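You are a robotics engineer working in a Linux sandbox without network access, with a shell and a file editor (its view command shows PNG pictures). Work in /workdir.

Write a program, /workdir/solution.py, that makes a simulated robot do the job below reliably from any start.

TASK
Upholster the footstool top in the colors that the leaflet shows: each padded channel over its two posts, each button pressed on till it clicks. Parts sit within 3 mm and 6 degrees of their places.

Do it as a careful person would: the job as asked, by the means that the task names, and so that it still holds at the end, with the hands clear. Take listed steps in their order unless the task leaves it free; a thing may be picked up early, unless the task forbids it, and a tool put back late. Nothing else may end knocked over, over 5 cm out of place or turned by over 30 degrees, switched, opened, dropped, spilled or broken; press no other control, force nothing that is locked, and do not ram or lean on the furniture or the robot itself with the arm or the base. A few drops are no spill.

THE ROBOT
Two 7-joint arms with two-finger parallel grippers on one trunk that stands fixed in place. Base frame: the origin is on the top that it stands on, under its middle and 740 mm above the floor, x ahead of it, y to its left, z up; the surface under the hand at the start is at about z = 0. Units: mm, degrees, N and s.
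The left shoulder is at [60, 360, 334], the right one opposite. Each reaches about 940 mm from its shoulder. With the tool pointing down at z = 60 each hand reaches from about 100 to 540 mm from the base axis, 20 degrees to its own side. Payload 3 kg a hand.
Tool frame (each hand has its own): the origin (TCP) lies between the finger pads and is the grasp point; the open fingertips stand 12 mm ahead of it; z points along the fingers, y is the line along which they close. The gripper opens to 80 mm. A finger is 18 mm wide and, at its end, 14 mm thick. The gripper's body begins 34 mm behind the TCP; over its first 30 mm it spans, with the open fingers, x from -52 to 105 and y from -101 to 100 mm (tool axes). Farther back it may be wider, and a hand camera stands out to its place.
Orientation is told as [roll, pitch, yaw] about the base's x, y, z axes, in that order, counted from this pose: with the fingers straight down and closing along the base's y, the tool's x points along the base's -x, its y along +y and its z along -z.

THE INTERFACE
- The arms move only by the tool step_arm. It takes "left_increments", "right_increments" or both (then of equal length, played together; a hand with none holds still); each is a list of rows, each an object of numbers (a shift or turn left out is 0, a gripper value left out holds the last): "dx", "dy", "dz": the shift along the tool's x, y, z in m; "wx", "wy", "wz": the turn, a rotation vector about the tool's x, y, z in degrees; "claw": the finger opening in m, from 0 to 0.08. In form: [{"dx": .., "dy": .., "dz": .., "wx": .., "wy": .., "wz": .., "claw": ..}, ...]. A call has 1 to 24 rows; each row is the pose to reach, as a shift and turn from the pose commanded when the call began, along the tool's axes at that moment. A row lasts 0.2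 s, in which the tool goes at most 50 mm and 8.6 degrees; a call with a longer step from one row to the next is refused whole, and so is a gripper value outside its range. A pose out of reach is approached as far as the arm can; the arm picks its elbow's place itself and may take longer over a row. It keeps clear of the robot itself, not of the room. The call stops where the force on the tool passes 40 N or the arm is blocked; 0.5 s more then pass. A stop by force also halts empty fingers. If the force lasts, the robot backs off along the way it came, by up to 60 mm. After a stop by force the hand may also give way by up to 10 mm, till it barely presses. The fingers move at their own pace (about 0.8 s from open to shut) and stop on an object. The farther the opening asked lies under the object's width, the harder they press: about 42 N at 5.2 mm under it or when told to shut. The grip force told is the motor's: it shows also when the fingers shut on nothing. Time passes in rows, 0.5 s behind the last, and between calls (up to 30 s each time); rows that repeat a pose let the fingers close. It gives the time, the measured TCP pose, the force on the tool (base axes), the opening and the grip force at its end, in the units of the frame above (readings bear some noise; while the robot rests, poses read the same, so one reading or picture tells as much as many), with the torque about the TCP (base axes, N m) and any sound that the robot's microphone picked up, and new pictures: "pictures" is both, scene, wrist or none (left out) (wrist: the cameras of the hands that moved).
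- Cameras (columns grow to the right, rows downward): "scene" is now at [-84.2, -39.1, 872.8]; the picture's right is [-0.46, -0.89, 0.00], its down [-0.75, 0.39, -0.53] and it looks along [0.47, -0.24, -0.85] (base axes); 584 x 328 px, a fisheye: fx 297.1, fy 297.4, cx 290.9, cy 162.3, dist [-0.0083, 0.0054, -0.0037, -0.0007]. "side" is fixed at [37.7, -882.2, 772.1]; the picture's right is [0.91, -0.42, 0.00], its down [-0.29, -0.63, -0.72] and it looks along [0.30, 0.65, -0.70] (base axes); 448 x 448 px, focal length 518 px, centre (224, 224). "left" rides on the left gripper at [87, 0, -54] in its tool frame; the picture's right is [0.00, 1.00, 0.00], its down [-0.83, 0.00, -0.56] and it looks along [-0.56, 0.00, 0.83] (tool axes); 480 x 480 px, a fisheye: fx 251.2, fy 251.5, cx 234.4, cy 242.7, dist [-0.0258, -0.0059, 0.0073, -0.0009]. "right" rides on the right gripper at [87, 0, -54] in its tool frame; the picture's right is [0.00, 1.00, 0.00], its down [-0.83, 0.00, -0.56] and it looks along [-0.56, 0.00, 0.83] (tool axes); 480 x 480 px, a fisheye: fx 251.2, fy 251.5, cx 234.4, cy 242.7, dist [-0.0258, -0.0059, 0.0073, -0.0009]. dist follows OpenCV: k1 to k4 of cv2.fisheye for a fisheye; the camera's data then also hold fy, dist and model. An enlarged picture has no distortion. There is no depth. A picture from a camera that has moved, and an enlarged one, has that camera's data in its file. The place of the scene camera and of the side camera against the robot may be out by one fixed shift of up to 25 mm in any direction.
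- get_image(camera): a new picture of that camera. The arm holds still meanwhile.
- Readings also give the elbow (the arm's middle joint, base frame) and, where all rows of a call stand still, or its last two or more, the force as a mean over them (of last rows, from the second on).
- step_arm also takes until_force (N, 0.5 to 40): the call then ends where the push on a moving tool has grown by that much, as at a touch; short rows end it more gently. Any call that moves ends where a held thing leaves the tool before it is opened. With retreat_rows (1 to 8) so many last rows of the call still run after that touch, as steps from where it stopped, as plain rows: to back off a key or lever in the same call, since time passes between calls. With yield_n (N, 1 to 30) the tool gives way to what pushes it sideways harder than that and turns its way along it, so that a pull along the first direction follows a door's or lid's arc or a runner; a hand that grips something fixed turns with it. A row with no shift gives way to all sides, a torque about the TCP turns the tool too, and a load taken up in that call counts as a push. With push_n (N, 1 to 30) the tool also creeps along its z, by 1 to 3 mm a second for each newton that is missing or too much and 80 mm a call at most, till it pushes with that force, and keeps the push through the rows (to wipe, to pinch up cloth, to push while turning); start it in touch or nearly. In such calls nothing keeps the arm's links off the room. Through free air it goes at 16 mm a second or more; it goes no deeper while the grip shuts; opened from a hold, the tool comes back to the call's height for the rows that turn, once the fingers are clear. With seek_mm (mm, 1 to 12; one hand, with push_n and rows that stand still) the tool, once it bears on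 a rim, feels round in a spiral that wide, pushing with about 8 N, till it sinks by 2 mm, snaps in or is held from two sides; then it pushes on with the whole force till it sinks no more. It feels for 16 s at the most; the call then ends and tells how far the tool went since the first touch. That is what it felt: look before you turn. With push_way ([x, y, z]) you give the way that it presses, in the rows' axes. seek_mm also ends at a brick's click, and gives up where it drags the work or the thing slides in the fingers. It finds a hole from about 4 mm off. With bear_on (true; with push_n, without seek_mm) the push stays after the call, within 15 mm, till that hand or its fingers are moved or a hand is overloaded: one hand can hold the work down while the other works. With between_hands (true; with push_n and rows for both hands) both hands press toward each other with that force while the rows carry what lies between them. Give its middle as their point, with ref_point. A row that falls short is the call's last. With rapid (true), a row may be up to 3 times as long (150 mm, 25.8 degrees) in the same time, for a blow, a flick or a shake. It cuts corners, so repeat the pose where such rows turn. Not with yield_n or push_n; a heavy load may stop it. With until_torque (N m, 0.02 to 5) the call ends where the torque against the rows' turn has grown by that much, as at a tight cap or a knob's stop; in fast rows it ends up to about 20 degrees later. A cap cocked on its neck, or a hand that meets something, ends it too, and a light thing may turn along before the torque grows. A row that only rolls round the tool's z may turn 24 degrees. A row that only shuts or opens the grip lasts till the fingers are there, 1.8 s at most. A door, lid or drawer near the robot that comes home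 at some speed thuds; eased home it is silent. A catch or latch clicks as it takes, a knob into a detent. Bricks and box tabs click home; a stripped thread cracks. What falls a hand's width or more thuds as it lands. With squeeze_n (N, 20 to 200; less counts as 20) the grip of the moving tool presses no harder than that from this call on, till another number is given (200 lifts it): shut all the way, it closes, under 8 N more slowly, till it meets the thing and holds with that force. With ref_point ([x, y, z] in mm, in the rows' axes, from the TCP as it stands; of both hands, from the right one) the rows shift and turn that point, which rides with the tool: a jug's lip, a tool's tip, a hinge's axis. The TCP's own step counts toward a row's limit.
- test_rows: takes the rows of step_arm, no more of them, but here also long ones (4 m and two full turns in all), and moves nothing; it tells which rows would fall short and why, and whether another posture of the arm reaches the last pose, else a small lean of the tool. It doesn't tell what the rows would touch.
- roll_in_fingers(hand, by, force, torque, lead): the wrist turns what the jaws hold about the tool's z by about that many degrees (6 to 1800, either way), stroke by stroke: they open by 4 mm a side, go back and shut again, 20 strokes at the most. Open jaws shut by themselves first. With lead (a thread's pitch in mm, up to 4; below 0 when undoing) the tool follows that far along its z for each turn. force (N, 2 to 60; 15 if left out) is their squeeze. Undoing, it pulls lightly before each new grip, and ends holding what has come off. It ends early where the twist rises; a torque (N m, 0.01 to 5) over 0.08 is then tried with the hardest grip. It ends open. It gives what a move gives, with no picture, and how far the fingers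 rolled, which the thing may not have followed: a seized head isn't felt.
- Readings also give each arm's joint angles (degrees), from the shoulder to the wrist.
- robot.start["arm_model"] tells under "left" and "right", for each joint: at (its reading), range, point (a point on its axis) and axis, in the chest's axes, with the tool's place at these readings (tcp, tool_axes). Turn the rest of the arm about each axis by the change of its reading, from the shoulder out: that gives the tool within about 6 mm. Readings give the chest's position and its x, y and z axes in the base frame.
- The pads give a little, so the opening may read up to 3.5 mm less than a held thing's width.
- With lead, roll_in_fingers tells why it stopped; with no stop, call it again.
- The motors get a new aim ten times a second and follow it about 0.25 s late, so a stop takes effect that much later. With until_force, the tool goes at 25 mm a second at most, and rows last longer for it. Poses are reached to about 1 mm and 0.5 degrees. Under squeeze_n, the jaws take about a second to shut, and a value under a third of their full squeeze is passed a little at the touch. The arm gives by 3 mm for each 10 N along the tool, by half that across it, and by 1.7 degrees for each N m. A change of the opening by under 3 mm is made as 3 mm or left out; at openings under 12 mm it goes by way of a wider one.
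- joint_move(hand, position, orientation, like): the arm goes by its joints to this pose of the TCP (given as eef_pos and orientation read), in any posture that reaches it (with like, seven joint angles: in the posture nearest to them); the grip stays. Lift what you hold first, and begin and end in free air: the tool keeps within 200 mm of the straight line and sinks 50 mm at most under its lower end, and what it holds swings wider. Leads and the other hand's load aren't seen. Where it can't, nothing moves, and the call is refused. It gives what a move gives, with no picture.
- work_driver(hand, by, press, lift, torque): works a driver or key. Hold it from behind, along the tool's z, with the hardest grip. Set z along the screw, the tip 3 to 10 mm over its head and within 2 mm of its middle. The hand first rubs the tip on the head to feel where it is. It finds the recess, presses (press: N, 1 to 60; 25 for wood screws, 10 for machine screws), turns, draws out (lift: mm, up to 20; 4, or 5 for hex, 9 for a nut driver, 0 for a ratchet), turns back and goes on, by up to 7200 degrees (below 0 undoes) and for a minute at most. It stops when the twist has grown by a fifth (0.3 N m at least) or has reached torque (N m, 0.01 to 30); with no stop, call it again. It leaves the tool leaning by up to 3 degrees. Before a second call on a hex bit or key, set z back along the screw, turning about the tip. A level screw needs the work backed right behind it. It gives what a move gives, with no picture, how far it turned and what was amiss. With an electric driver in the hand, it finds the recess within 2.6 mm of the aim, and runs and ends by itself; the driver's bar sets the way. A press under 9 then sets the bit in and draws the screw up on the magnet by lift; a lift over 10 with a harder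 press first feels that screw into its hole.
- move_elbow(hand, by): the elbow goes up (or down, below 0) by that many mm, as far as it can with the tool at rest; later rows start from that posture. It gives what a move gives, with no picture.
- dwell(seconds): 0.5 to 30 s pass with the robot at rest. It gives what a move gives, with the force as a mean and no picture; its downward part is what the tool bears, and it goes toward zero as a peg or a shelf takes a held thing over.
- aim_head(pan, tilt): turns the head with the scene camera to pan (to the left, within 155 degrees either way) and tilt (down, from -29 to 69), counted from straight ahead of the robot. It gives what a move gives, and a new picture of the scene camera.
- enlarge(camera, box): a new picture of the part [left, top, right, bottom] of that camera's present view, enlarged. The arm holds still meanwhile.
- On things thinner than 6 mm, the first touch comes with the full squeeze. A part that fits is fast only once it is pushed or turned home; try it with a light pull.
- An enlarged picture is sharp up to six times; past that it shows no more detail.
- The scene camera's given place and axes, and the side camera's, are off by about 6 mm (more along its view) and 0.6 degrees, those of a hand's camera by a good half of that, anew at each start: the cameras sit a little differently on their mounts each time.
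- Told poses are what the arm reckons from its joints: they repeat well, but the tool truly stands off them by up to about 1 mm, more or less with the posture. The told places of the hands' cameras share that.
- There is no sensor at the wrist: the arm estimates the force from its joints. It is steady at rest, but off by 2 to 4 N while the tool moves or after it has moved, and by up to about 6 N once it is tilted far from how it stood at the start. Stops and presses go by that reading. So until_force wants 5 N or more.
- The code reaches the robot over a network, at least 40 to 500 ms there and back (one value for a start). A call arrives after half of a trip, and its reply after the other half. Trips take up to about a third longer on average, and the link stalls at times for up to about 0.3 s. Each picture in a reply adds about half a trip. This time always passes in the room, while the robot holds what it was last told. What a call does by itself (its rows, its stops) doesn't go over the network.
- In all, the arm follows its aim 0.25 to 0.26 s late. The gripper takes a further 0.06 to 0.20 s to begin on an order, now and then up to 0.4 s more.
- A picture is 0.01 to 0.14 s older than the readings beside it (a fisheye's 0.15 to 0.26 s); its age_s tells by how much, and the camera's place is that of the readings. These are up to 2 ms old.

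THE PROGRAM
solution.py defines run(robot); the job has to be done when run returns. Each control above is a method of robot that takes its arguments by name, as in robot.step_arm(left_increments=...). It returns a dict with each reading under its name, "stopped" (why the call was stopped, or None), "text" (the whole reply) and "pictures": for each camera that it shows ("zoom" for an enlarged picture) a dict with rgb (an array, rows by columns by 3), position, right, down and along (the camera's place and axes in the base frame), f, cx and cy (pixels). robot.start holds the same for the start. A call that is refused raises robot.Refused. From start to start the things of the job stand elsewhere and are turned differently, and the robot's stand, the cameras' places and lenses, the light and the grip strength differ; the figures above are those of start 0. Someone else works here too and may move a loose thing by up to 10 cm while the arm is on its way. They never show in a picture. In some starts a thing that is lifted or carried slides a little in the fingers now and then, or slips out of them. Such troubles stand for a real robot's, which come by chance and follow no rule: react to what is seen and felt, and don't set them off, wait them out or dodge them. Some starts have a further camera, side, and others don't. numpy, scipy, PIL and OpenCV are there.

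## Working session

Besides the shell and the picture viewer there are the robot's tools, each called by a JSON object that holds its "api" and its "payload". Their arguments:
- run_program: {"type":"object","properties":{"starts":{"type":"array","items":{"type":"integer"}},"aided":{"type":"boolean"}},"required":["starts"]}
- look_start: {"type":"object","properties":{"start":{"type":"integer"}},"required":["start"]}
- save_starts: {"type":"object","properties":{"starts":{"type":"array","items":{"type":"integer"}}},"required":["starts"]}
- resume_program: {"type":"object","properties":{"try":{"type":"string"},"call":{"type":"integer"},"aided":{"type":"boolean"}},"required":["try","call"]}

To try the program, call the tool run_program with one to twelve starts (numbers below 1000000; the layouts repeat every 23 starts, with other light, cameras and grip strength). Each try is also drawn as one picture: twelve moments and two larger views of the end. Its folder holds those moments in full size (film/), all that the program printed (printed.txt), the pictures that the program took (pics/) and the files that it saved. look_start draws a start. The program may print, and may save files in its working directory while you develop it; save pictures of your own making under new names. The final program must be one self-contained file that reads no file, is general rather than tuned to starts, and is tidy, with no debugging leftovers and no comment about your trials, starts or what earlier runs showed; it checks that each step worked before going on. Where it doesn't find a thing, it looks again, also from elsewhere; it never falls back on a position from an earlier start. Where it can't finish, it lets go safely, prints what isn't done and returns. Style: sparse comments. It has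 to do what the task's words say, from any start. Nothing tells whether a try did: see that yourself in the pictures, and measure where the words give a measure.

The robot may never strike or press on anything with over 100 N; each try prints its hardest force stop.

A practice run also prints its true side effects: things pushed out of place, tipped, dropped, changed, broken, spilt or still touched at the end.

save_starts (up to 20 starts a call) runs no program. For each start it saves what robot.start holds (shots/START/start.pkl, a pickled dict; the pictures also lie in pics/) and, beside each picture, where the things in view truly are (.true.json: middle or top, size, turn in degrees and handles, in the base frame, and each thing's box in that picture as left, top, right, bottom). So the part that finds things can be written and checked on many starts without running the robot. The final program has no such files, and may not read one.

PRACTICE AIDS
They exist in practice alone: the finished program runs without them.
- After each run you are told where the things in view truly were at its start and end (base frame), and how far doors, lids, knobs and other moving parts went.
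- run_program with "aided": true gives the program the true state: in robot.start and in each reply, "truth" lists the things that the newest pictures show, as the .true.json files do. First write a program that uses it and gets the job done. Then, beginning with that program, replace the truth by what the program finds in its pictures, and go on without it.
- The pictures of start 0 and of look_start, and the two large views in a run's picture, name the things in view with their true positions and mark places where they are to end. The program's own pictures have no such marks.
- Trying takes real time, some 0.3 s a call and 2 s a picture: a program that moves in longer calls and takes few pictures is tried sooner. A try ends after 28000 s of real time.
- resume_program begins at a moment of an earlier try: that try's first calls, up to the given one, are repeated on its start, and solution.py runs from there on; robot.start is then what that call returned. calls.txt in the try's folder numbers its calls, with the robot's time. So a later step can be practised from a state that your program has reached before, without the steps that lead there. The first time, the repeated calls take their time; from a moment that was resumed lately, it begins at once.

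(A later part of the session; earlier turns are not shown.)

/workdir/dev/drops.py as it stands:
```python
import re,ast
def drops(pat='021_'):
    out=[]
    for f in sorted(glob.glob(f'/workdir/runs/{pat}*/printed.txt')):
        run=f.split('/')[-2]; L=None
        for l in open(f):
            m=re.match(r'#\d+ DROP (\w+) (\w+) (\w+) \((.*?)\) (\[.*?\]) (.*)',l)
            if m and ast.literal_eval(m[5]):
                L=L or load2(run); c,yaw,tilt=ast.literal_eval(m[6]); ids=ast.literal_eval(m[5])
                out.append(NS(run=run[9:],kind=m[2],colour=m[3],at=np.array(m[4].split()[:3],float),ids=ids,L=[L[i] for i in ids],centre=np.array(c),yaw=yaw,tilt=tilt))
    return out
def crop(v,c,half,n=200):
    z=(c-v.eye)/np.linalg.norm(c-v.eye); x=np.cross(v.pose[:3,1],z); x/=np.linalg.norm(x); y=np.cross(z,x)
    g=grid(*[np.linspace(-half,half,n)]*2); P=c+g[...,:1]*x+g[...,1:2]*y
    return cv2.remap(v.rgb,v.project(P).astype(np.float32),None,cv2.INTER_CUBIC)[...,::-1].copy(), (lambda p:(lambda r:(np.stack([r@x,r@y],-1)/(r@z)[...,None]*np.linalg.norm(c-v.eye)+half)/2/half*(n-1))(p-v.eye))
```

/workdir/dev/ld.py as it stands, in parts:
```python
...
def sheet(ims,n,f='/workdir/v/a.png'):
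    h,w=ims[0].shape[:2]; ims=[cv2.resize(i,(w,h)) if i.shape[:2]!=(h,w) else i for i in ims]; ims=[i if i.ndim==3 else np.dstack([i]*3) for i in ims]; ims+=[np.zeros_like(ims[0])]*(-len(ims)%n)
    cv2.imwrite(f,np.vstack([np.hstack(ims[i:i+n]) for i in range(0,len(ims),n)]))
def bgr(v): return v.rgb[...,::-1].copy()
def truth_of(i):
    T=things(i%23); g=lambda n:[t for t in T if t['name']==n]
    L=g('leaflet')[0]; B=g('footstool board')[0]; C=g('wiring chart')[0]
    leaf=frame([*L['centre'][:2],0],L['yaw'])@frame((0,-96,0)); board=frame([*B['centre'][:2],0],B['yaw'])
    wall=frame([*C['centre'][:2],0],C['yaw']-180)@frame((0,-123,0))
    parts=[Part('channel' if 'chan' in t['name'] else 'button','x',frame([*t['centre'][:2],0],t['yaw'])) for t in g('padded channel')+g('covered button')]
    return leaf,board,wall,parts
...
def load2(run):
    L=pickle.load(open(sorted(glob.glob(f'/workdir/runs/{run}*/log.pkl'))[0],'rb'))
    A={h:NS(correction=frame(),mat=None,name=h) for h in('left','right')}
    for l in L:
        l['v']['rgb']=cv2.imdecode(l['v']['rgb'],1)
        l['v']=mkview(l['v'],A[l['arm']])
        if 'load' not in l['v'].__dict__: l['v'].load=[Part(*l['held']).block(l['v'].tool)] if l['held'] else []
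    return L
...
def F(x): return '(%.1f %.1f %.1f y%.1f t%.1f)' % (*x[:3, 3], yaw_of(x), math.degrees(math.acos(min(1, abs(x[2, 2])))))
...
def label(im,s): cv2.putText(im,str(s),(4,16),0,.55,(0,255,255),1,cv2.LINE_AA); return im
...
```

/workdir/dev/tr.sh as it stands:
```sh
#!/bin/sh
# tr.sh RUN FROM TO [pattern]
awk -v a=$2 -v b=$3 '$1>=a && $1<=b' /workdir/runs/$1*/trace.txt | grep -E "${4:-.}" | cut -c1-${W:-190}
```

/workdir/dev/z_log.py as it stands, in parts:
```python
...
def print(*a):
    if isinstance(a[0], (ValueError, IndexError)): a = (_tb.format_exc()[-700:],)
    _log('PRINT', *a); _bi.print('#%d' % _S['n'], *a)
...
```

```bash
cd /workdir; W=230 dev/tr.sh 043_start519 50 100 | grep -v "track\|check_load" | head -30; echo ...; W=230 dev/tr.sh 043_start519 186 215; echo ...; W=230 dev/tr.sh 043_start519 345 372; sed -n 352,366p runs/043_start519/calls.txt
```

```text
  52   96.5  view 15 (365.3 -89.7 239.6 y39.4 t15.2)
  52   96.5 get_bearings -> [(385.1 56.6 0.0 y-50.1 t0.0) (552.9 196.9 0.0 y-45.3 t0.0) (324.5 -79.4 -0.0 y-46.6 t0.0)]{'channel': ['teal', 'cream', 'grey', 'orange'], 'button': ['cream', 'cream', 'orange', 'orange', 'teal', 'teal
  52   96.5 lay_channel 0
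  52   96.5  pick right teal channel(197.4 48.9 0.0 y136.0 t0.0)0.54 grip0/0/0 way0.1(197.4 48.9 31.0 y46.0 t0.0)[0.0, 0.0, 50.0][71.0, 7.0, -0.0, 151.0, 0.0, 22.0, 25.0]
  53  104.0   enter right way0.1(197.4 48.9 31.0 y46.0 t0.0)[0.0, 0.0, 50.0][71.0, 7.0, -0.0, 151.0, 0.0, 22.0, 25.0]
  57  107.2    view 16 (197.3 48.9 105.8 y45.9 t0.1)
  57  107.2   sight -> teal channel(198.7 47.4 0.0 y134.3 t0.0)2.50
  59  110.8    view 17 (198.5 47.2 56.5 y44.5 t0.0)
  59  110.8   sight -> teal channel(198.9 47.4 0.0 y134.4 t0.0)2.50
  62  116.1   view 18 (199.0 47.5 30.4 y44.2 t0.0)
  63  119.1  thread right (-84.8 0.0 14.0 y-0.0 t0.0)
  63  119.1   enter right way0.0(266.1 -17.5 44.4 y43.5 t0.0)[0.0, 0.0, 50.0][59.0, 1.0, -0.0, 156.0, -0.0, 23.0, 15.0]
  67  121.8   view 19 (266.4 -17.5 119.6 y43.5 t0.1)
  69  125.2   view 20 (265.9 -17.5 87.9 y43.5 t0.1)
  71  132.0       ! step_arm stopped in row 17 (right hand): the force on the tool changed by as mu None [266.4, -17.1, 44.4] [-1.0, -0.0, 2.0]
  71  132.0   lower -> (266.6 -17.4 14.0 y-46.6 t0.1)
  72  133.7   release -> teal channel(266.6 -17.4 14.0 y-46.6 t0.1)1.00
  74  135.4  view 21 (266.2 -17.5 114.0 y43.6 t0.1)
  74  135.4 lay_channel 1
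  74  135.4  pick right cream channel(150.3 112.2 0.0 y137.2 t0.0)1.01 grip0/0/0 way0.2(150.3 112.2 31.0 y-132.8 t0.0)[0.0, 0.0, 50.0][79.0, 13.0, -0.0, 141.0, 0.0, 26.0, -148.0]
  74  135.4   enter right way0.2(150.3 112.2 31.0 y-132.8 t0.0)[0.0, 0.0, 50.0][79.0, 13.0, -0.0, 141.0, 0.0, 26.0, -148.0]
  79  144.4    view 22 (150.2 112.2 105.6 y-132.8 t0.1)
  79  144.4   sight -> cream channel(150.4 110.8 0.0 y137.2 t0.0)2.50
  81  147.9    view 23 (150.6 111.1 56.2 y-132.8 t0.1)
  81  147.9   sight -> cream channel(150.1 110.7 0.0 y137.3 t0.0)2.50
  84  153.0   view 24 (150.1 110.8 31.5 y-132.8 t0.1)
  85  155.9  thread right (-28.2 0.0 14.0 y-0.0 t0.0)
  85  155.9   enter right way0.0(305.5 -59.0 45.1 y-136.6 t0.0)[0.0, 0.0, 50.0][51.0, -1.0, -0.0, 158.0, 0.0, 22.0, -173.0]
  89  159.7   view 25 (305.6 -58.0 119.7 y-136.6 t0.2)
  91  163.1   view 26 (305.5 -60.1 90.0 y-136.6 t0.1)
...
 186  328.6       POSTURE [-2.0, -73.0, 2.0, 161.0, 153.0, -30.0, -107.0] [-6.0, -73.0, 1.0, 160.0, 158.0, -29.0, -115.0]
 188  333.6       POSTURE [43.0, 4.0, -12.0, 171.0, 115.0, -16.0, -27.0] [54.0, 4.0, -23.0, 170.0, 118.0, -16.0, -30.0]
 192  336.4    view 47 (293.8 341.8 55.4 y63.0 t10.2)
 192  336.4   sight -> cream button(314.2 336.2 0.0 y63.2 t0.0)2.50
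 194  339.0    view 48 (293.1 342.7 40.7 y63.4 t9.9)
 194  339.0   sight -> cream button(315.0 336.2 0.0 y63.2 t0.0)2.50
 195  341.7      ! step_arm stopped in row 7 (left hand): the arm was blocked (forearm on somethin None [295.5, 340.9, 23.6] [1.0, 1.0, 1.0]
 195  341.7 PRINT the hand does not get down to the cream button
 196  343.3 fit_button 1
 196  343.3  pick left cream button(315.0 336.2 0.0 y63.2 t0.0)2.50 grip-10/4/-22 way6.1(297.1 349.7 16.1 y63.2 t10.0)[0.0, 0.0, 15.0][62.0, 12.0, -26.0, 170.0, 100.0, -5.0, 0.0]
 197  350.3   enter left way6.1(297.1 349.7 16.1 y63.2 t10.0)[0.0, 0.0, 15.0][62.0, 12.0, -26.0, 170.0, 100.0, -5.0, 0.0]
 201  352.9    view 49 (295.3 345.8 55.7 y63.2 t10.1)
 201  352.9   sight -> cream button(314.2 335.8 0.0 y63.2 t0.0)2.50
 203  355.5    view 50 (294.5 345.4 40.5 y63.2 t10.1)
 203  355.5   sight -> cream button(314.2 335.8 0.0 y63.2 t0.0)2.50
 204  358.3      ! step_arm stopped in row 7 (left hand): the arm was blocked (forearm on somethin None [296.0, 347.4, 20.1] [1.0, 1.0, 4.0]
 204  358.3 PRINT the hand does not get down to the cream button
 205  359.9 fit_button 1
 205  359.9  pick left cream button(314.2 335.8 0.0 y63.2 t0.0)2.50 grip0/4/22 way7.3(292.4 330.6 14.7 y-86.8 t0.0)[-25.0, 0.0, 55.0][-69.0, 26.0, 94.0, 168.0, 116.0, -29.0, -180.0]
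 206  365.4   enter left way7.3(292.4 330.6 14.7 y-86.8 t0.0)[-25.0, 0.0, 55.0][-69.0, 26.0, 94.0, 168.0, 116.0, -29.0, -180.0]
 209  373.7       POSTURE [-16.0, 2.0, 51.0, 165.0, 140.0, -28.0, -128.0] [-24.0, 2.0, 59.0, 165.0, 140.0, -28.0, -127.0]
 210  375.8       POSTURE [-58.0, 20.0, 84.0, 166.0, 124.0, -25.0, -177.0] [-61.0, 24.0, 87.0, 167.0, 117.0, -28.0, -170.0]
 214  378.3    view 51 (267.2 330.5 95.2 y-86.7 t0.2)
 214  378.3   sight -> cream button(314.6 335.4 0.0 y63.2 t0.0)2.50
...
 347  614.8   view 74 (313.1 -127.1 133.0 y73.4 t0.2)
 347  614.8   check_load -> teal button(1.0 0.0 14.7 y90.0 t0.0)1.00
 347  614.8   track -> True(324.4 -79.5 0.0 y-46.7 t0.0)
 349  618.0   view 75 (313.3 -127.7 88.6 y73.4 t0.4)
 349  618.0   check_load -> teal button(1.1 -0.2 14.7 y90.0 t0.0)1.00
 349  618.0   track -> True(324.4 -79.4 0.2 y-46.7 t0.0)
 351  622.8       ! step_arm stopped in row 7 (right hand): the force on the tool changed by as muc None [313.8, -128.0, 58.2] [0.0, -1.0, 2.0]
 351  622.8   lower -> (313.7 -129.0 43.5 y-16.6 t0.3)
 352  624.4   release -> teal button(313.7 -129.0 43.5 y-16.6 t0.3)1.00
 356  630.3      ! step_arm stopped in row 7 (right hand): the force on the tool changed by as muc snap [312.9, -129.2, 69.2] [1.0, -1.0, 1.0]
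 356  630.3  press -> 12 57.18
 357  631.8 fit_button 5
 357  631.8  pick right teal button(619.6 -78.9 0.0 y128.2 t0.0)0.55 grip-10/0/0 way1.6(619.6 -78.9 16.1 y-177.8 t10.0)[35.4, -35.4, 50.0][18.0, 40.0, 5.0, 95.0, 0.0, 54.0, -161.0]
 358  634.9   enter right way1.6(619.6 -78.9 16.1 y-177.8 t10.0)[35.4, -35.4, 50.0][18.0, 40.0, 5.0, 95.0, 0.0, 54.0, -161.0]
 361  640.6       POSTURE [18.0, 29.0, 5.0, 106.0, 1.0, 53.0, -137.0] [18.0, 40.0, 5.0, 95.0, 0.0, 54.0, -161.0]
 361  640.6       ! joint_move stopped (right hand): the force on the tool passed its limit at 40 N ( None [628.7, -116.1, 145.1] [2.0, -0.0, 2.0]
 361  640.6 PRINT the right arm was stopped: stopped (right hand): the force on the tool passed its limit at 40 N (the readings are from after the stop); the commanded pose is now the measured one
 361  640.6 fit_button 5
 361  640.6  pick right teal button(619.6 -78.9 0.0 y128.2 t0.0)0.55 grip-20/0/0 way0.7(619.6 -78.9 17.1 y158.2 t20.0)[0.0, 0.0, 50.0][-6.0, 46.0, 34.0, 95.0, -12.0, 60.0, -129.0]
 361  640.6   enter right way0.7(619.6 -78.9 17.1 y158.2 t20.0)[0.0, 0.0, 50.0][-6.0, 46.0, 34.0, 95.0, -12.0, 60.0, -129.0]
 365  645.2    view 76 (627.3 -81.9 90.7 y158.3 t20.1)
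 365  645.2   sight -> teal button(626.8 -82.5 0.0 y128.2 t0.0)2.50
 367  648.3    view 77 (635.4 -85.6 40.3 y158.3 t19.8)
 367  648.3   sight -> teal button(627.6 -82.5 0.0 y128.2 t0.0)2.50
 370  652.5   view 78 (627.5 -83.2 18.1 y158.0 t20.3)
 370  652.5   check_load -> teal button(5.7 0.2 17.2 y90.0 t20.0)1.00
 371  655.1  thread right (28.2 42.1 43.0 y-0.0 t0.0)
 371  655.1   enter right way0.2(375.0 -70.8 61.3 y-178.7 t20.0)[0.0, 0.0, 50.0][36.0, 9.0, 2.0, 138.0, 15.0, 50.0, -155.0]
352 624.4 s step_arm
353 625.8 s step_arm
354 627.2 s step_arm
355 628.2 s step_arm
356 630.3 s step_arm
357 631.8 s step_arm
358 634.9 s step_arm
359 637.3 s joint_move
360 638.9 s joint_move
361 640.6 s joint_move
362 643.9 s joint_move
363 645.2 s dwell
364 645.5 s test_rows
365 645.8 s get_image
366 648.3 s step_arm
```

```bash
cd /workdir && export OMP_NUM_THREADS=1 OPENBLAS_NUM_THREADS=1 && python3 - <<'E'
exec(open('/workdir/dev/off.py').read())
L=load2('043_start519')
last={}
for n,l in enumerate(L):
    for t in l['truth'] or []:
        if t['name']=='leaflet' or (t['name']=='covered button' and np.linalg.norm(np.array(t['centre'][:2])-(621,-76))<40):
            k=t['name']; v=(tuple(np.round(t['centre'])),t['yaw'])
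            if last.get(k)!=v: print(n,l['call'],k,[float(x) for x in v[0]],v[1]); last[k]=v
print(F(L[-1]['leaflet']),F(truth_of(13)[0]))
sheet([label(bgr(L[i]['v']),i) for i in(47,48,50,76,77,78)],3)
E
cat runs/043_start519/printed.txt | head; grep -n "blocked" runs/043_start519/trace.txt | cut -c1-50; grep -c "was blocked" runs/0[2-4]*/trace.txt | grep -v ":0"; grep "joint_move stopped" runs/0[2-4]*/trace.txt | cut -c1-200
```

```text
0 3 covered button [621.0, -76.0, 7.0] -144.0
0 3 leaflet [458.0, 119.0, 133.0] -50.0
49 201 leaflet [463.0, 124.0, 133.0] -51.0
51 214 leaflet [465.0, 125.0, 133.0] -51.0
52 216 leaflet [465.0, 124.0, 133.0] -51.0
54 229 leaflet [494.0, 104.0, 133.0] -42.0
74 347 covered button [626.0, -83.0, 7.0] -144.0
76 365 leaflet [490.0, 126.0, 133.0] -44.0
78 370 leaflet [490.0, 127.0, 133.0] -44.0
(385.1 56.6 0.0 y-50.1 t0.0) (384.5 57.3 0.0 y-50.0 t0.0)
#195 the hand does not get down to the cream button
#204 the hand does not get down to the cream button
#361 the right arm was stopped: stopped (right hand): the force on the tool passed its limit at 40 N (the readings are from after the stop); the commanded pose is now the measured one
#447 The footstool top is upholstered.
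views 91 cpu 104 MB 352
152: 195  341.7      ! step_arm stopped in row 7 (
161: 204  358.3      ! step_arm stopped in row 7 (
runs/027_start121/trace.txt:1
runs/043_start519/trace.txt:2
runs/020_start101/trace.txt: 647 1315.7      ! joint_move stopped (right hand): the force on the tool passed its limit at 40 N ( None [213.3, 75.8, 91.5] [-0.0, -3.0, 3.0]
runs/020_start101/trace.txt: 648 1317.3      ! joint_move stopped (right hand): the force on the tool passed its limit at 40 N ( None [216.2, 85.6, 92.3] [2.0, -2.0, -1.0]
runs/020_start101/trace.txt: 649 1319.4      ! joint_move stopped (right hand): the force on the tool passed its limit at 40 N ( None [244.3, 133.2, 95.2] [1.0, -0.0, 3.0]
runs/020_start101/trace.txt: 753 1493.0      ! joint_move stopped (right hand): the force on the tool passed its limit at 40 N ( None [287.7, 131.1, 95.0] [-2.0, -1.0, 2.0]
runs/021_start104/trace.txt: 512  978.6    SLIP joint_move stopped (right hand): the held thing left the tool; the commanded pose is now the measured thud [145.2, 151.2, 85.4] [298.9, -39.3, 121.7]
runs/021_start109/trace.txt: 377  716.8    SLIP joint_move stopped (right hand): the held thing left the tool; the commanded pose is now the measured thud [468.7, -99.1, 125.8] [570.0, -270.0, 125.0]
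runs/022_start115/trace.txt: 179  285.6       SLIP joint_move stopped (left hand): the held thing left the tool; the commanded pose is now the measured  thud cream channel(389.8 208.3 76.0 y-135.1 t0.
runs/022_start115/trace.txt: 241  390.9      SLIP joint_move stopped (right hand): the held thing left the tool; the commanded pose is now the measured thud grey channel(361.4 -219.0 153.6 y-91.9 t48.
runs/022_start120/trace.txt: 274  530.3      SLIP joint_move stopped (left hand): the held thing left the tool; the commanded pose is now the measured  thud orange channel(353.4 -370.5 94.0 y148.4 t9.
runs/022_start122/trace.txt: 312  555.9       SLIP joint_move stopped (left hand): the held thing left the tool; the commanded pose is now the measured  None orange channel(467.1 -172.2 84.1 y136.6 t0
runs/022_start128/trace.txt: 204  322.8      SLIP joint_move stopped (right hand): the held thing left the tool; the commanded pose is now the measured thud grey channel(439.7 -247.7 92.8 y-54.0 t0.4)
runs/027_start130/trace.txt:  99  179.4       SLIP joint_move stopped (right hand): the held thing left the tool; the commanded pose is now the measured None cream channel(309.8 -77.5 117.7 y-50.0 t9.
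runs/027_start130/trace.txt: 442  834.4       SLIP joint_move stopped (left hand): the held thing left the tool; the commanded pose is now the measured  None orange channel(332.5 -73.7 89.2 y49.6 t0.1
runs/027_start130/trace.txt: 477  897.6       SLIP joint_move stopped (right hand): the held thing left the tool; the commanded pose is now the measured None cream channel(282.4 -147.8 94.0 y-131.0 t0
runs/027_start138/trace.txt: 123  204.5       SLIP joint_move stopped (right hand): the held thing left the tool; the commanded pose is now the measured thud grey channel(573.8 -591.2 375.6 y-106.2 t5
runs/027_start138/trace.txt: 156  252.2       SLIP joint_move stopped (right hand): the held thing left the tool; the commanded pose is now the measured thud grey channel(455.5 -147.8 242.7 y-5.3 t1.3
runs/027_start138/trace.txt: 429  673.4       SLIP joint_move stopped (right hand): the held thing left the tool; the commanded pose is now the measured snap teal button(400.3 -390.7 85.9 y-12.7 t10.6
runs/028_start133/trace.txt: 574 1041.0       SLIP joint_move stopped (right hand): the held thing left the tool; the commanded pose is now the measured snap grey button(430.2 -290.9 91.5 y-4.2 t0.4)1
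runs/028_start135/trace.txt:  66  124.1       SLIP joint_move stopped (left hand): the held thing left the tool; the commanded pose is now the measured  None teal channel(387.3 105.5 84.3 y-154.5 t0.4
runs/028_start136/trace.txt: 199  343.0       SLIP joint_move stopped (left hand): the held thing left the tool; the commanded pose is now the measured  None grey channel(450.2 -203.7 87.6 y125.7 t0.7
runs/029_start137/trace.txt: 179  325.4       SLIP joint_move stopped (right hand): the held thing left the tool; the commanded pose is now the measured None cream channel(365.5 -447.6 144.1 y-49.8 t8
runs/029_start141/trace.txt: 124  229.8      SLIP joint_move stopped (left hand): the held thing left the tool; the commanded pose is now the measured  None teal channel(229.9 -96.1 101.3 y178.7 t0.5)
runs/029_start141/trace.txt: 231  419.3       SLIP joint_move stopped (right hand): the held thing left the tool; the commanded pose is now the measured None cream channel(341.5 92.9 125.4 y9.4 t28.4)
runs/033_start215/trace.txt: 148  256.5       SLIP joint_move stopped (right hand): the held thing left the tool; the commanded pose is now the measured None cream channel(272.7 124.5 106.1 y169.7 t19
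runs/033_start215/trace.txt: 212  366.6       SLIP joint_move stopped (right hand): the held thing left the tool; the commanded pose is now the measured None grey channel(471.6 -264.6 81.3 y-52.2 t15.
runs/033_start215/trace.txt: 647 1170.3      SLIP joint_move stopped (left hand): the held thing left the tool; the commanded pose is now the measured  None orange channel(359.0 -385.3 95.1 y-31.8 t1.
runs/033_start215/trace.txt:1120 2044.9      SLIP joint_move stopped (left hand): the held thing left the tool; the commanded pose is now the measured  None orange channel(366.4 -367.3 94.4 y-36.1 t1.
runs/036_start215/trace.txt: 161  281.7       SLIP joint_move stopped (left hand): the held thing left the tool; the commanded pose is now the measured  None orange channel(205.9 -257.8 79.3 y-120.1 t
runs/043_start519/trace.txt: 361  640.6       ! joint_move stopped (right hand): the force on the tool passed its limit at 40 N ( None [628.7, -116.1, 145.1] [2.0, -0.0, 2.0]
```

View /workdir/v/a.png

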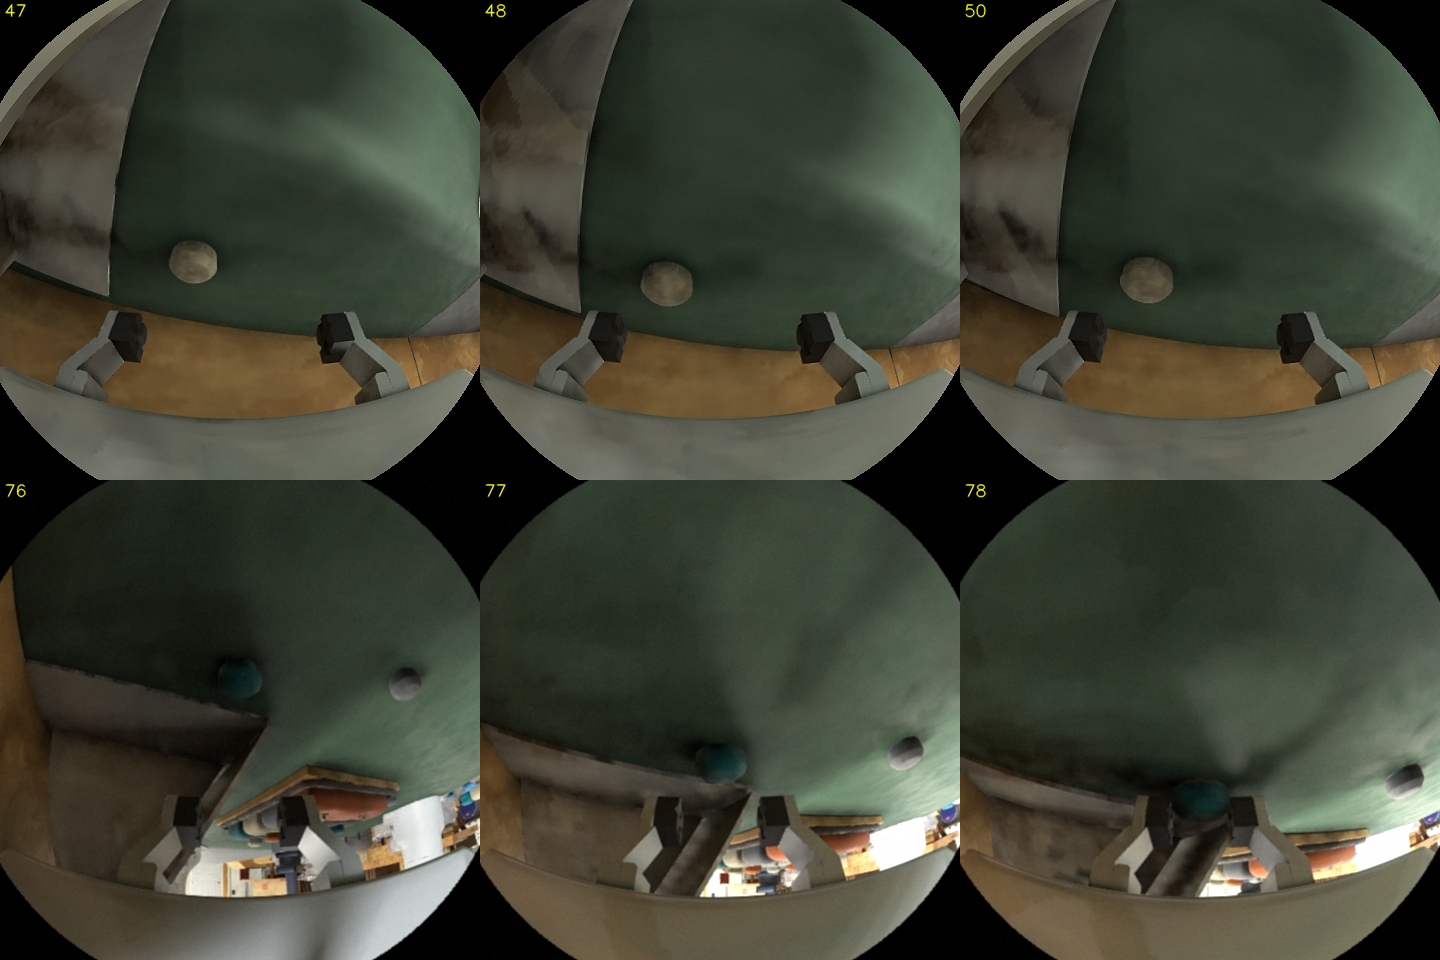

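```bash
cd /workdir && ls src dev && cat build.sh && wc -l src/*.py && grep -n "OVER_THE_RIM\|LENGTHWISE\|ANY_WAY\|SLIDES" src/*.py
```

```text
dev:
base0.py
c1.py
c2.py
cam.py
collect.py
collect2.py
collect3.py
collect4.py
collect5.py
collect6.py
crop.py
drops.py
dry.py
expo.py
g1.py
g2.py
g3.py
k1.py
kin0.py
ld.py
m1.py
m2.py
m3.py
mc.py
mc2.py
off.py
p1.py
p2.py
p3.py
p4.py
p5.py
p6.py
p_blind.py
p_nudge.py
resume.py
sub.py
t1.py
t2.py
t3.py
tr.sh
truth.py
u1.py
u2.py
u3.py
u4.py
u5.py
u6.py
u7.py
u8.py
u9.py
v1.py
v2.py
v3.py
w1.py
w10.py
w2.py
w3.py
w4.py
w5.py
w6.py
w7.py
w8.py
w9.py
x_cal.py
x_drag.py
x_drop.py
x_inject.py
x_reach.py
y1.py
y10.py
y11.py
y12.py
y13.py
y14.py
y15.py
y16.py
y17.py
y18.py
y19.py
y2.py
y20.py
y21.py
y22.py
y3.py
y4.py
y5.py
y6.py
y7.py
y8.py
y9.py
z_log.py

src:
a_core.py
a_space.py
b_view.py
c_find.py
c_stray.py
d_rig.py
e_bench.py
f_job.py
#!/bin/sh
cd /workdir; cat src/[a-y]_*.py > solution.py
case "$1" in final) ;; "") cat dev/z_log.py >> solution.py;; *) cat "$1" dev/z_log.py >> solution.py;; esac
python3 -c "import ast;ast.parse(open('solution.py').read())" && wc -l solution.py
   287 src/a_core.py
   261 src/a_space.py
   160 src/b_view.py
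   372 src/c_find.py
   204 src/c_stray.py
   105 src/d_rig.py
   161 src/e_bench.py
   766 src/f_job.py
  2316 total
src/a_space.py:235:LENGTHWISE = {80: pushes((0, -20, 30), [0], [-145], 12),
src/a_space.py:237:OVER_THE_RIM = {80: pushes((0, -20, 20, 40), (0, -25, 25, -50, 50), (9, -87), 25),
src/a_space.py:239:ANY_WAY = {80: pushes((0, -15, -28, -31, 25, 45), (0, -5, 5, -9, 9, -11.5), (24.5, -71), 2.5)}
src/a_space.py:241:SLIDES = {'channel': [(turn, length, LENGTHWISE) for turn in (0, 180) for length in (90, 45)]
src/a_space.py:242:          + [(turn, length, OVER_THE_RIM) for turn in (90, 270) for length in (60, 30, 18)],
src/a_space.py:243:          'button': [(turn, 45, ANY_WAY) for turn in range(0, 360, 2)]}
src/f_job.py:439:            for turn, length, ways in SLIDES[part.kind]:
```

```bash
cd /workdir && cat src/a_space.py
```

```text
@dataclass
class Way:
    """By the joints to the gate, then in straight legs by way of near to the goal."""
    cost: float
    q: np.ndarray
    gate: np.ndarray
    near: np.ndarray
    goal: np.ndarray
    spot: np.ndarray = None


class Space:
    """What one arm has to keep clear of; fingers and load may touch the work."""
    ASIDE = np.array([(0, 0, 15), (0, 0, 30), (0, 0, 50), (0, 0, 75)] + [
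        (r * math.cos(a), r * math.sin(a), z) for r, z in ((25, 55), (50, 50), (50, 90), (90, 50), (140, 50))
        for a in np.arange(8) * math.tau / 8])

    def __init__(self, arm, blocks, other_balls, opening, load, work=()):
        self.arm, self.other, self.work = arm, other_balls, len(work)
        self.blocks = [*work, *blocks, *MAST, *FEET[::-1]]
        self.riding, self.empty = arm.riding(opening, load), arm.riding(opening)

    def slacks(self, centres, radii, hand, margins):
        """Room to spare beyond each of the margins; the hand's balls begin at that number."""
        fingers = hand + len(HAND_BALLS)
        gaps, floor = distances(self.blocks, centres) - radii[:, None], centres[..., 2] - radii
        body = np.minimum(gaps.min(-1), floor)[..., :fingers].min(-1)
        tips = gaps[..., fingers:, self.work:].min((-1, -2))
        gaps[..., hand:hand + len(CAMERA_BALLS), :] += 8
        other = ball_gaps(centres, radii, *self.other).min((-1, -2)) - 4
        robot = np.minimum(gaps[..., :fingers, -4:].min((-1, -2)), other)
        return np.stack([body, tips, robot, floor.min(-1)], -1) - margins

    def hand(self, poses, margins, loaded=True):
        riding = self.riding if loaded else self.empty
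        return self.slacks(carried(poses, riding), riding[:, 3], 0, margins)

    def whole(self, q, margins, loaded=True):
        centres, radii = self.arm.balls(q, self.riding if loaded else self.empty)
        elbow, wrist, hand = np.searchsorted(self.arm.link, (2, 5, 6))
        slacks = self.slacks(centres[:, elbow:], radii[elbow:], hand - elbow, margins)
        for first, until, extra in ((wrist - 4, elbow + 1, 19), (hand, wrist - 4, 25)):
            own = ball_gaps(centres[:, first:], radii[first:], centres[:, :until], radii[:until]).min((1, 2))
            slacks[:, 2] = np.minimum(slacks[:, 2], own + extra - margins[2])
        return slacks

    def free(self, q):
        return self.whole(q, TRANSIT).min(-1)

    def solutions(self, goals, count, now):
        """Postures for the goals, some of them found from the present one; with the goal number of each."""
        index = np.repeat(np.arange(len(goals)), count)
        seeds = self.arm.seeds(goals, count)
        seeds[count - 1::count] = now
        q, good = self.arm.solve(seeds, goals[index])
        return q[good], index[good]

    def effort(self, q, now):
        return self.arm.strain(q) + .06 * np.linalg.norm(q - now, axis=1)

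    def postures(self, goals, now, count=8):
        """Clear postures in free air for any of the goals, the best first; with their goal numbers."""
        q, index = self.solutions(np.array(goals), count, now) if len(goals) else (np.zeros((0, 7)), np.zeros(0))
        if len(q):
            order = np.argsort(self.effort(q, now))
            order = order[self.free(q[order]) > 1]
            q, index = q[order], index[order]
        return q, index

    @staticmethod
    def tightness(slacks):
        tight, very = (np.maximum(0, 1 - slacks[..., :3] / room) for room in ((25, 5, 10), (5, 1, 2)))
        return np.where(slacks.min(-1) < 0, np.inf, tight ** 2 @ (2.5, 1.5, 2.5) + very @ (3, 0, 2))

    def gate(self, q, near):
        """From the posture q by a straight leg towards free air: the cost, the angles and the pose there."""
        def rate(on_leg, at_end, aside):
            return (self.tightness(on_leg.min(1)) / 3 + np.maximum(0, 2 - at_end).sum(-1) / 12
                    + np.linalg.norm(aside - (0, 0, 50), axis=1) / 200 + 99 * (at_end[:, 2] < -1))

        legs = np.tile(near, (len(self.ASIDE), 4, 1, 1))
        legs[..., :3, 3] += self.ASIDE[:, None] * np.array([.1, .3, .6, 1])[:, None]
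        rough = rate(self.hand(legs, CLOSE), self.hand(legs[:, -1], TRANSIT), self.ASIDE)
        chosen = np.r_[0, 1, np.argsort(rough)[:8]]
        angles, good = self.arm.solve(np.tile(q, (4 * len(chosen), 1)), legs[chosen].reshape(-1, 4, 4), 14)
        cost = rate(self.whole(angles, CLOSE).reshape(-1, 4, 4), self.whole(angles[3::4], TRANSIT), self.ASIDE[chosen])
        cost[~good.reshape(-1, 4).all(1)] = np.inf
        return cost.min(), angles[3::4][cost.argmin()], legs[chosen[cost.argmin()], -1]

    def squeeze(self, goals):
        """The cost of the hand's tightness on its last stretch to each of the goals."""
        return np.concatenate([self.tightness(np.min([self.hand(backed(some, d), CLOSE, False) for d in (0, 25)], 0))
                               for some in np.array_split(goals, 1 + len(goals) // 200)])

    def way(self, goals, now, limit, stretch):
        """The best way to any of the goals that costs less than the limit, or None."""
        best, cost = None, self.squeeze(goals)
        goals, cost = goals[cost < limit], cost[cost < limit]
        q, index = self.solutions(goals, int(np.clip(240 / len(goals), 5, 30)), now) if len(goals) else ((), ())
        if not len(q):
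            return None
        cost = np.maximum(cost[index], self.tightness(self.whole(q, CLOSE, False) + 1)) + self.effort(q, now)
        order = np.argsort(cost)
        for i in order[np.sort(np.unique(index[order], return_index=True)[1])][:8]:
            if cost[i] < limit:
                near = backed(goals[index[i]], stretch)
                near[2, 3] = max(near[2, 3], goals[index[i], 2, 3] + .6 * stretch)
                extra, angles, gate = self.gate(q[i], near)
                if cost[i] + extra < limit:
                    best, limit = Way(cost[i] + extra, angles, gate, near, goals[index[i]]), cost[i] + extra - .1
        return best

    def route(self, start, end, ease=0):
        """Joint angles to pass through from start to end, by two random trees that grow together; or None.

        The margins are less by ease.
        """
        arm, ends = self.arm, np.array([start, end])
        at_ends, spots = self.whole(ends, TRANSIT), arm.forward(ends)[:, :3, 3]

        def allowed(a, b, count):
            """Checks so many postures on each line; the margins shrink near an end that is itself tight."""
            q = np.linspace(a, b, count + 1, axis=1)[:, 1:].reshape(-1, 7)
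            away = np.maximum(0, np.linalg.norm(arm.forward(q)[:, None, :3, 3] - spots, axis=-1) - 30)
            near_ends = (at_ends - 1.5 + away[..., None] * (.05, .1, .03, .5)).min(1)
            least = np.minimum((2 - ease, 2 - ease, 2 - ease / 4, 2), near_ends)
            return (self.whole(q, TRANSIT) >= least).all(1).reshape(-1, count)

        def clear(a, b):
            return all(allowed([a], [b], 2 + int(np.abs(b - a).max() / step)).all() for step in (.2, .02))

        def shortened(path):
            for _ in range(2):
                rest, path = [q for a, b in zip(path, path[1:]) for q in ((a + b) / 2, b)], path[:1]
                while rest:
                    k = next((k for k in range(len(rest) - 1, 0, -1) if clear(path[-1], rest[k])), 0)
                    path, rest = path + [rest[k]], rest[k + 1:]
                path.reverse()
            return path[1:]

        def around(q, scale):
            """Random postures with the tool shifted, rather upward, and turned a little."""
            noise = scale * rng.standard_normal((len(q), 13))
            goals = arm.forward(q) @ motions(noise[:, :6] * (300, 300, 300, 60, 60, 60))
            goals[:, 2:3, 3] += 200 * scale
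            return arm.solve(q + noise[:, 6:], goals, 4)[0]

        def loosened(q):
            """Ever longer paths that lead from the posture up and into more room."""
            paths = [[q]]
            while len(paths) < 40 and self.free(q[None])[0] < 20:
                tries = around(np.tile(q, (80, 1)), rng.choice((.015, .04), (80, 1)))
                room = .1 * arm.forward(tries)[:, 2, 3] - 6 * np.log(np.exp(-self.whole(tries, TRANSIT) / 6).sum(1))
                best = tries[np.argsort(-room)[:6]]
                q = next(iter(best[allowed(np.tile(q, (6, 1)), best, 5).all(1)]), q)
                paths.append(paths[-1] + [q])
            return paths

        if clear(start, end):
            return [end]
        trees = loosened(start), loosened(end)
        for turn in range(240):
            paths, others = trees[turn % 2], trees[1 - turn % 2]
            nodes, far = np.array([p[-1] for p in paths]), np.array([p[-1] for p in others])
            picked = nodes[(len(nodes) * rng.random(14) ** .5).astype(int)]
            scale = rng.choice((.05, .15, .4), (14, 1))
            aims = picked + scale * rng.standard_normal((14, 7))
            aims[:8] = around(picked[:8], scale[:8])
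            aims[-2:] = far[rng.integers(len(far))], np.r_[picked[-1, 0], PARKED[0, 1:]]
            nearest = np.linalg.norm(aims[:, None] - nodes, axis=-1).argmin(1)
            steps = np.clip(aims, arm.low, arm.high) - nodes[nearest]
            steps /= np.maximum(1, np.abs(steps).max(1, keepdims=True) / .35)
            share = allowed(nodes[nearest], nodes[nearest] + steps, 12).cumprod(1).mean(1)
            grown = [paths[k] + [nodes[k] + step * (s if s == 1 else .7 * s)]
                     for k, step, s in zip(nearest, steps, share) if s > .3]
            paths += grown
            if grown:
                new = np.array([p[-1] for p in grown])
                partner = np.linalg.norm(new[:, None] - far, axis=-1).argmin(1)
                for path, k, hopeful in zip(grown, partner, allowed(new, far[partner], 7).all(1)):
                    if hopeful and clear(path[-1], far[k]):
                        return shortened((path + others[k][::-1])[::-1 if turn % 2 else 1])
        return None


def is_direct(arm, a, b):
    """Whether the tool stays near a straight line while the joints go from a to b."""
    spots = arm.forward(np.linspace(a, b, 9))[:, :3, 3]
    bulge = np.linalg.norm(spots - np.linspace(spots[0], spots[-1], 9), axis=1).max()
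    sag = min(spots[0, 2], spots[-1, 2]) - spots[:, 2].min()
    return bulge < 110 and sag < 25 and np.abs(b - a).max() < 2.4


@dataclass(frozen=True)
class Grip:
    """A positive shift leaves more of the part on the camera's side; the jaws sweep it in from the side."""
    kind: str
    lean: float = 0
    shift: float = 0
    side: float = 0
    slack: float = 0

    @property
    def opening(self):
        return min(80, OPENING[self.kind] + 2 * abs(self.side) + self.slack)

    @property
    def penalty(self):
        shift = abs(self.shift) / 50 + (self.shift < -25) if self.kind == 'channel' else abs(self.shift) / 8
        return .6 * bool(self.lean) + abs(self.lean) / 30 + shift + abs(self.side) / 14

    @property
    def places(self):
        return self.shift >= -25 if self.kind == 'channel' else abs(self.lean) <= 20

    def load(self, colour=None, swept=True):
        z = 31 if self.kind == 'channel' else 2.7 + fingertip_depth(self.lean)
        return Part(self.kind, colour, inverse(tool((0 if swept else self.side, self.shift, z), 90, self.lean)))


GRIPS = {kind: sorted((Grip(kind, *g) for g in itertools.product(*choices)), key=lambda grip: grip.penalty)
         for kind, choices in (('channel', ((0, -10, 15, -20, 30, 40), (0, -25, 25, -50, 45, 60))),
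                               ('button', ((0, -10, 10, -20, 20, -28, 30, 40, 50), (0, -4, 4), (0, -12, 12, -22, 22))))}


def pushes(leans, shifts, ahead, height, turn=0):
    """Poses of the tool for sliding a part along y, with the TCP that far ahead of the part's middle."""
    return np.array([frame((0, y, 0), flip) @ tool((shift, 0, height + fingertip_depth(lean)), turn, lean)
                     for lean, shift, y, flip in itertools.product(leans, shifts, ahead, (0, 180))])


# By opening: open fingers push with the back or the pad of one of them, shut ones with their back or their edge.
LENGTHWISE = {80: pushes((0, -20, 30), [0], [-145], 12),
              1: np.r_[pushes((0, -20, 30), [0], [-105], 12), pushes((0, -15, -28, 15, 30), [0], [-101], 17, 90)]}
OVER_THE_RIM = {80: pushes((0, -20, 20, 40), (0, -25, 25, -50, 50), (9, -87), 25),
                1: pushes((0, -15, -28, 15, 30), (0, -25, 25, -50, 50), [-42], 25, 90)}
ANY_WAY = {80: pushes((0, -15, -28, -31, 25, 45), (0, -5, 5, -9, 9, -11.5), (24.5, -71), 2.5)}
# Direction from the part's y, length, pushes.
SLIDES = {'channel': [(turn, length, LENGTHWISE) for turn in (0, 180) for length in (90, 45)]
          + [(turn, length, OVER_THE_RIM) for turn in (90, 270) for length in (60, 30, 18)],
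          'button': [(turn, 45, ANY_WAY) for turn in range(0, 360, 2)]}


def tool_goals(pose, load, tipped=np.eye(4)):
    """The poses of the tool that hold the load at that pose, or tipped out of it."""
    return [pose @ frame(yaw=turn) @ tipped @ inverse(load.pose) for turn in TURNS[load.kind]]


def is_parked(q):
    return np.abs(PARKED - q).max(1).min() < .1


def parking(other, spot, now):
    """Where the other arm waits during work at the spot: where it is, if that leaves room."""
    options = PARKED[np.argsort(np.abs(PARKED - now).max(1) > .1, kind='stable')]
    centres = other.balls(options, other.riding(80))[0]
    room, (elbow, forearm) = np.linalg.norm(centres[..., :2] - spot[:2], axis=-1), np.searchsorted(other.link, (2, 3))
    enough = min(300, np.linalg.norm(spot[:2] - other.points[0, :2]) - 20)
    return options[(np.minimum(room[:, forearm:].min(1), enough) + np.minimum(room[:, :elbow].min(1), 160)).argmax()]
```

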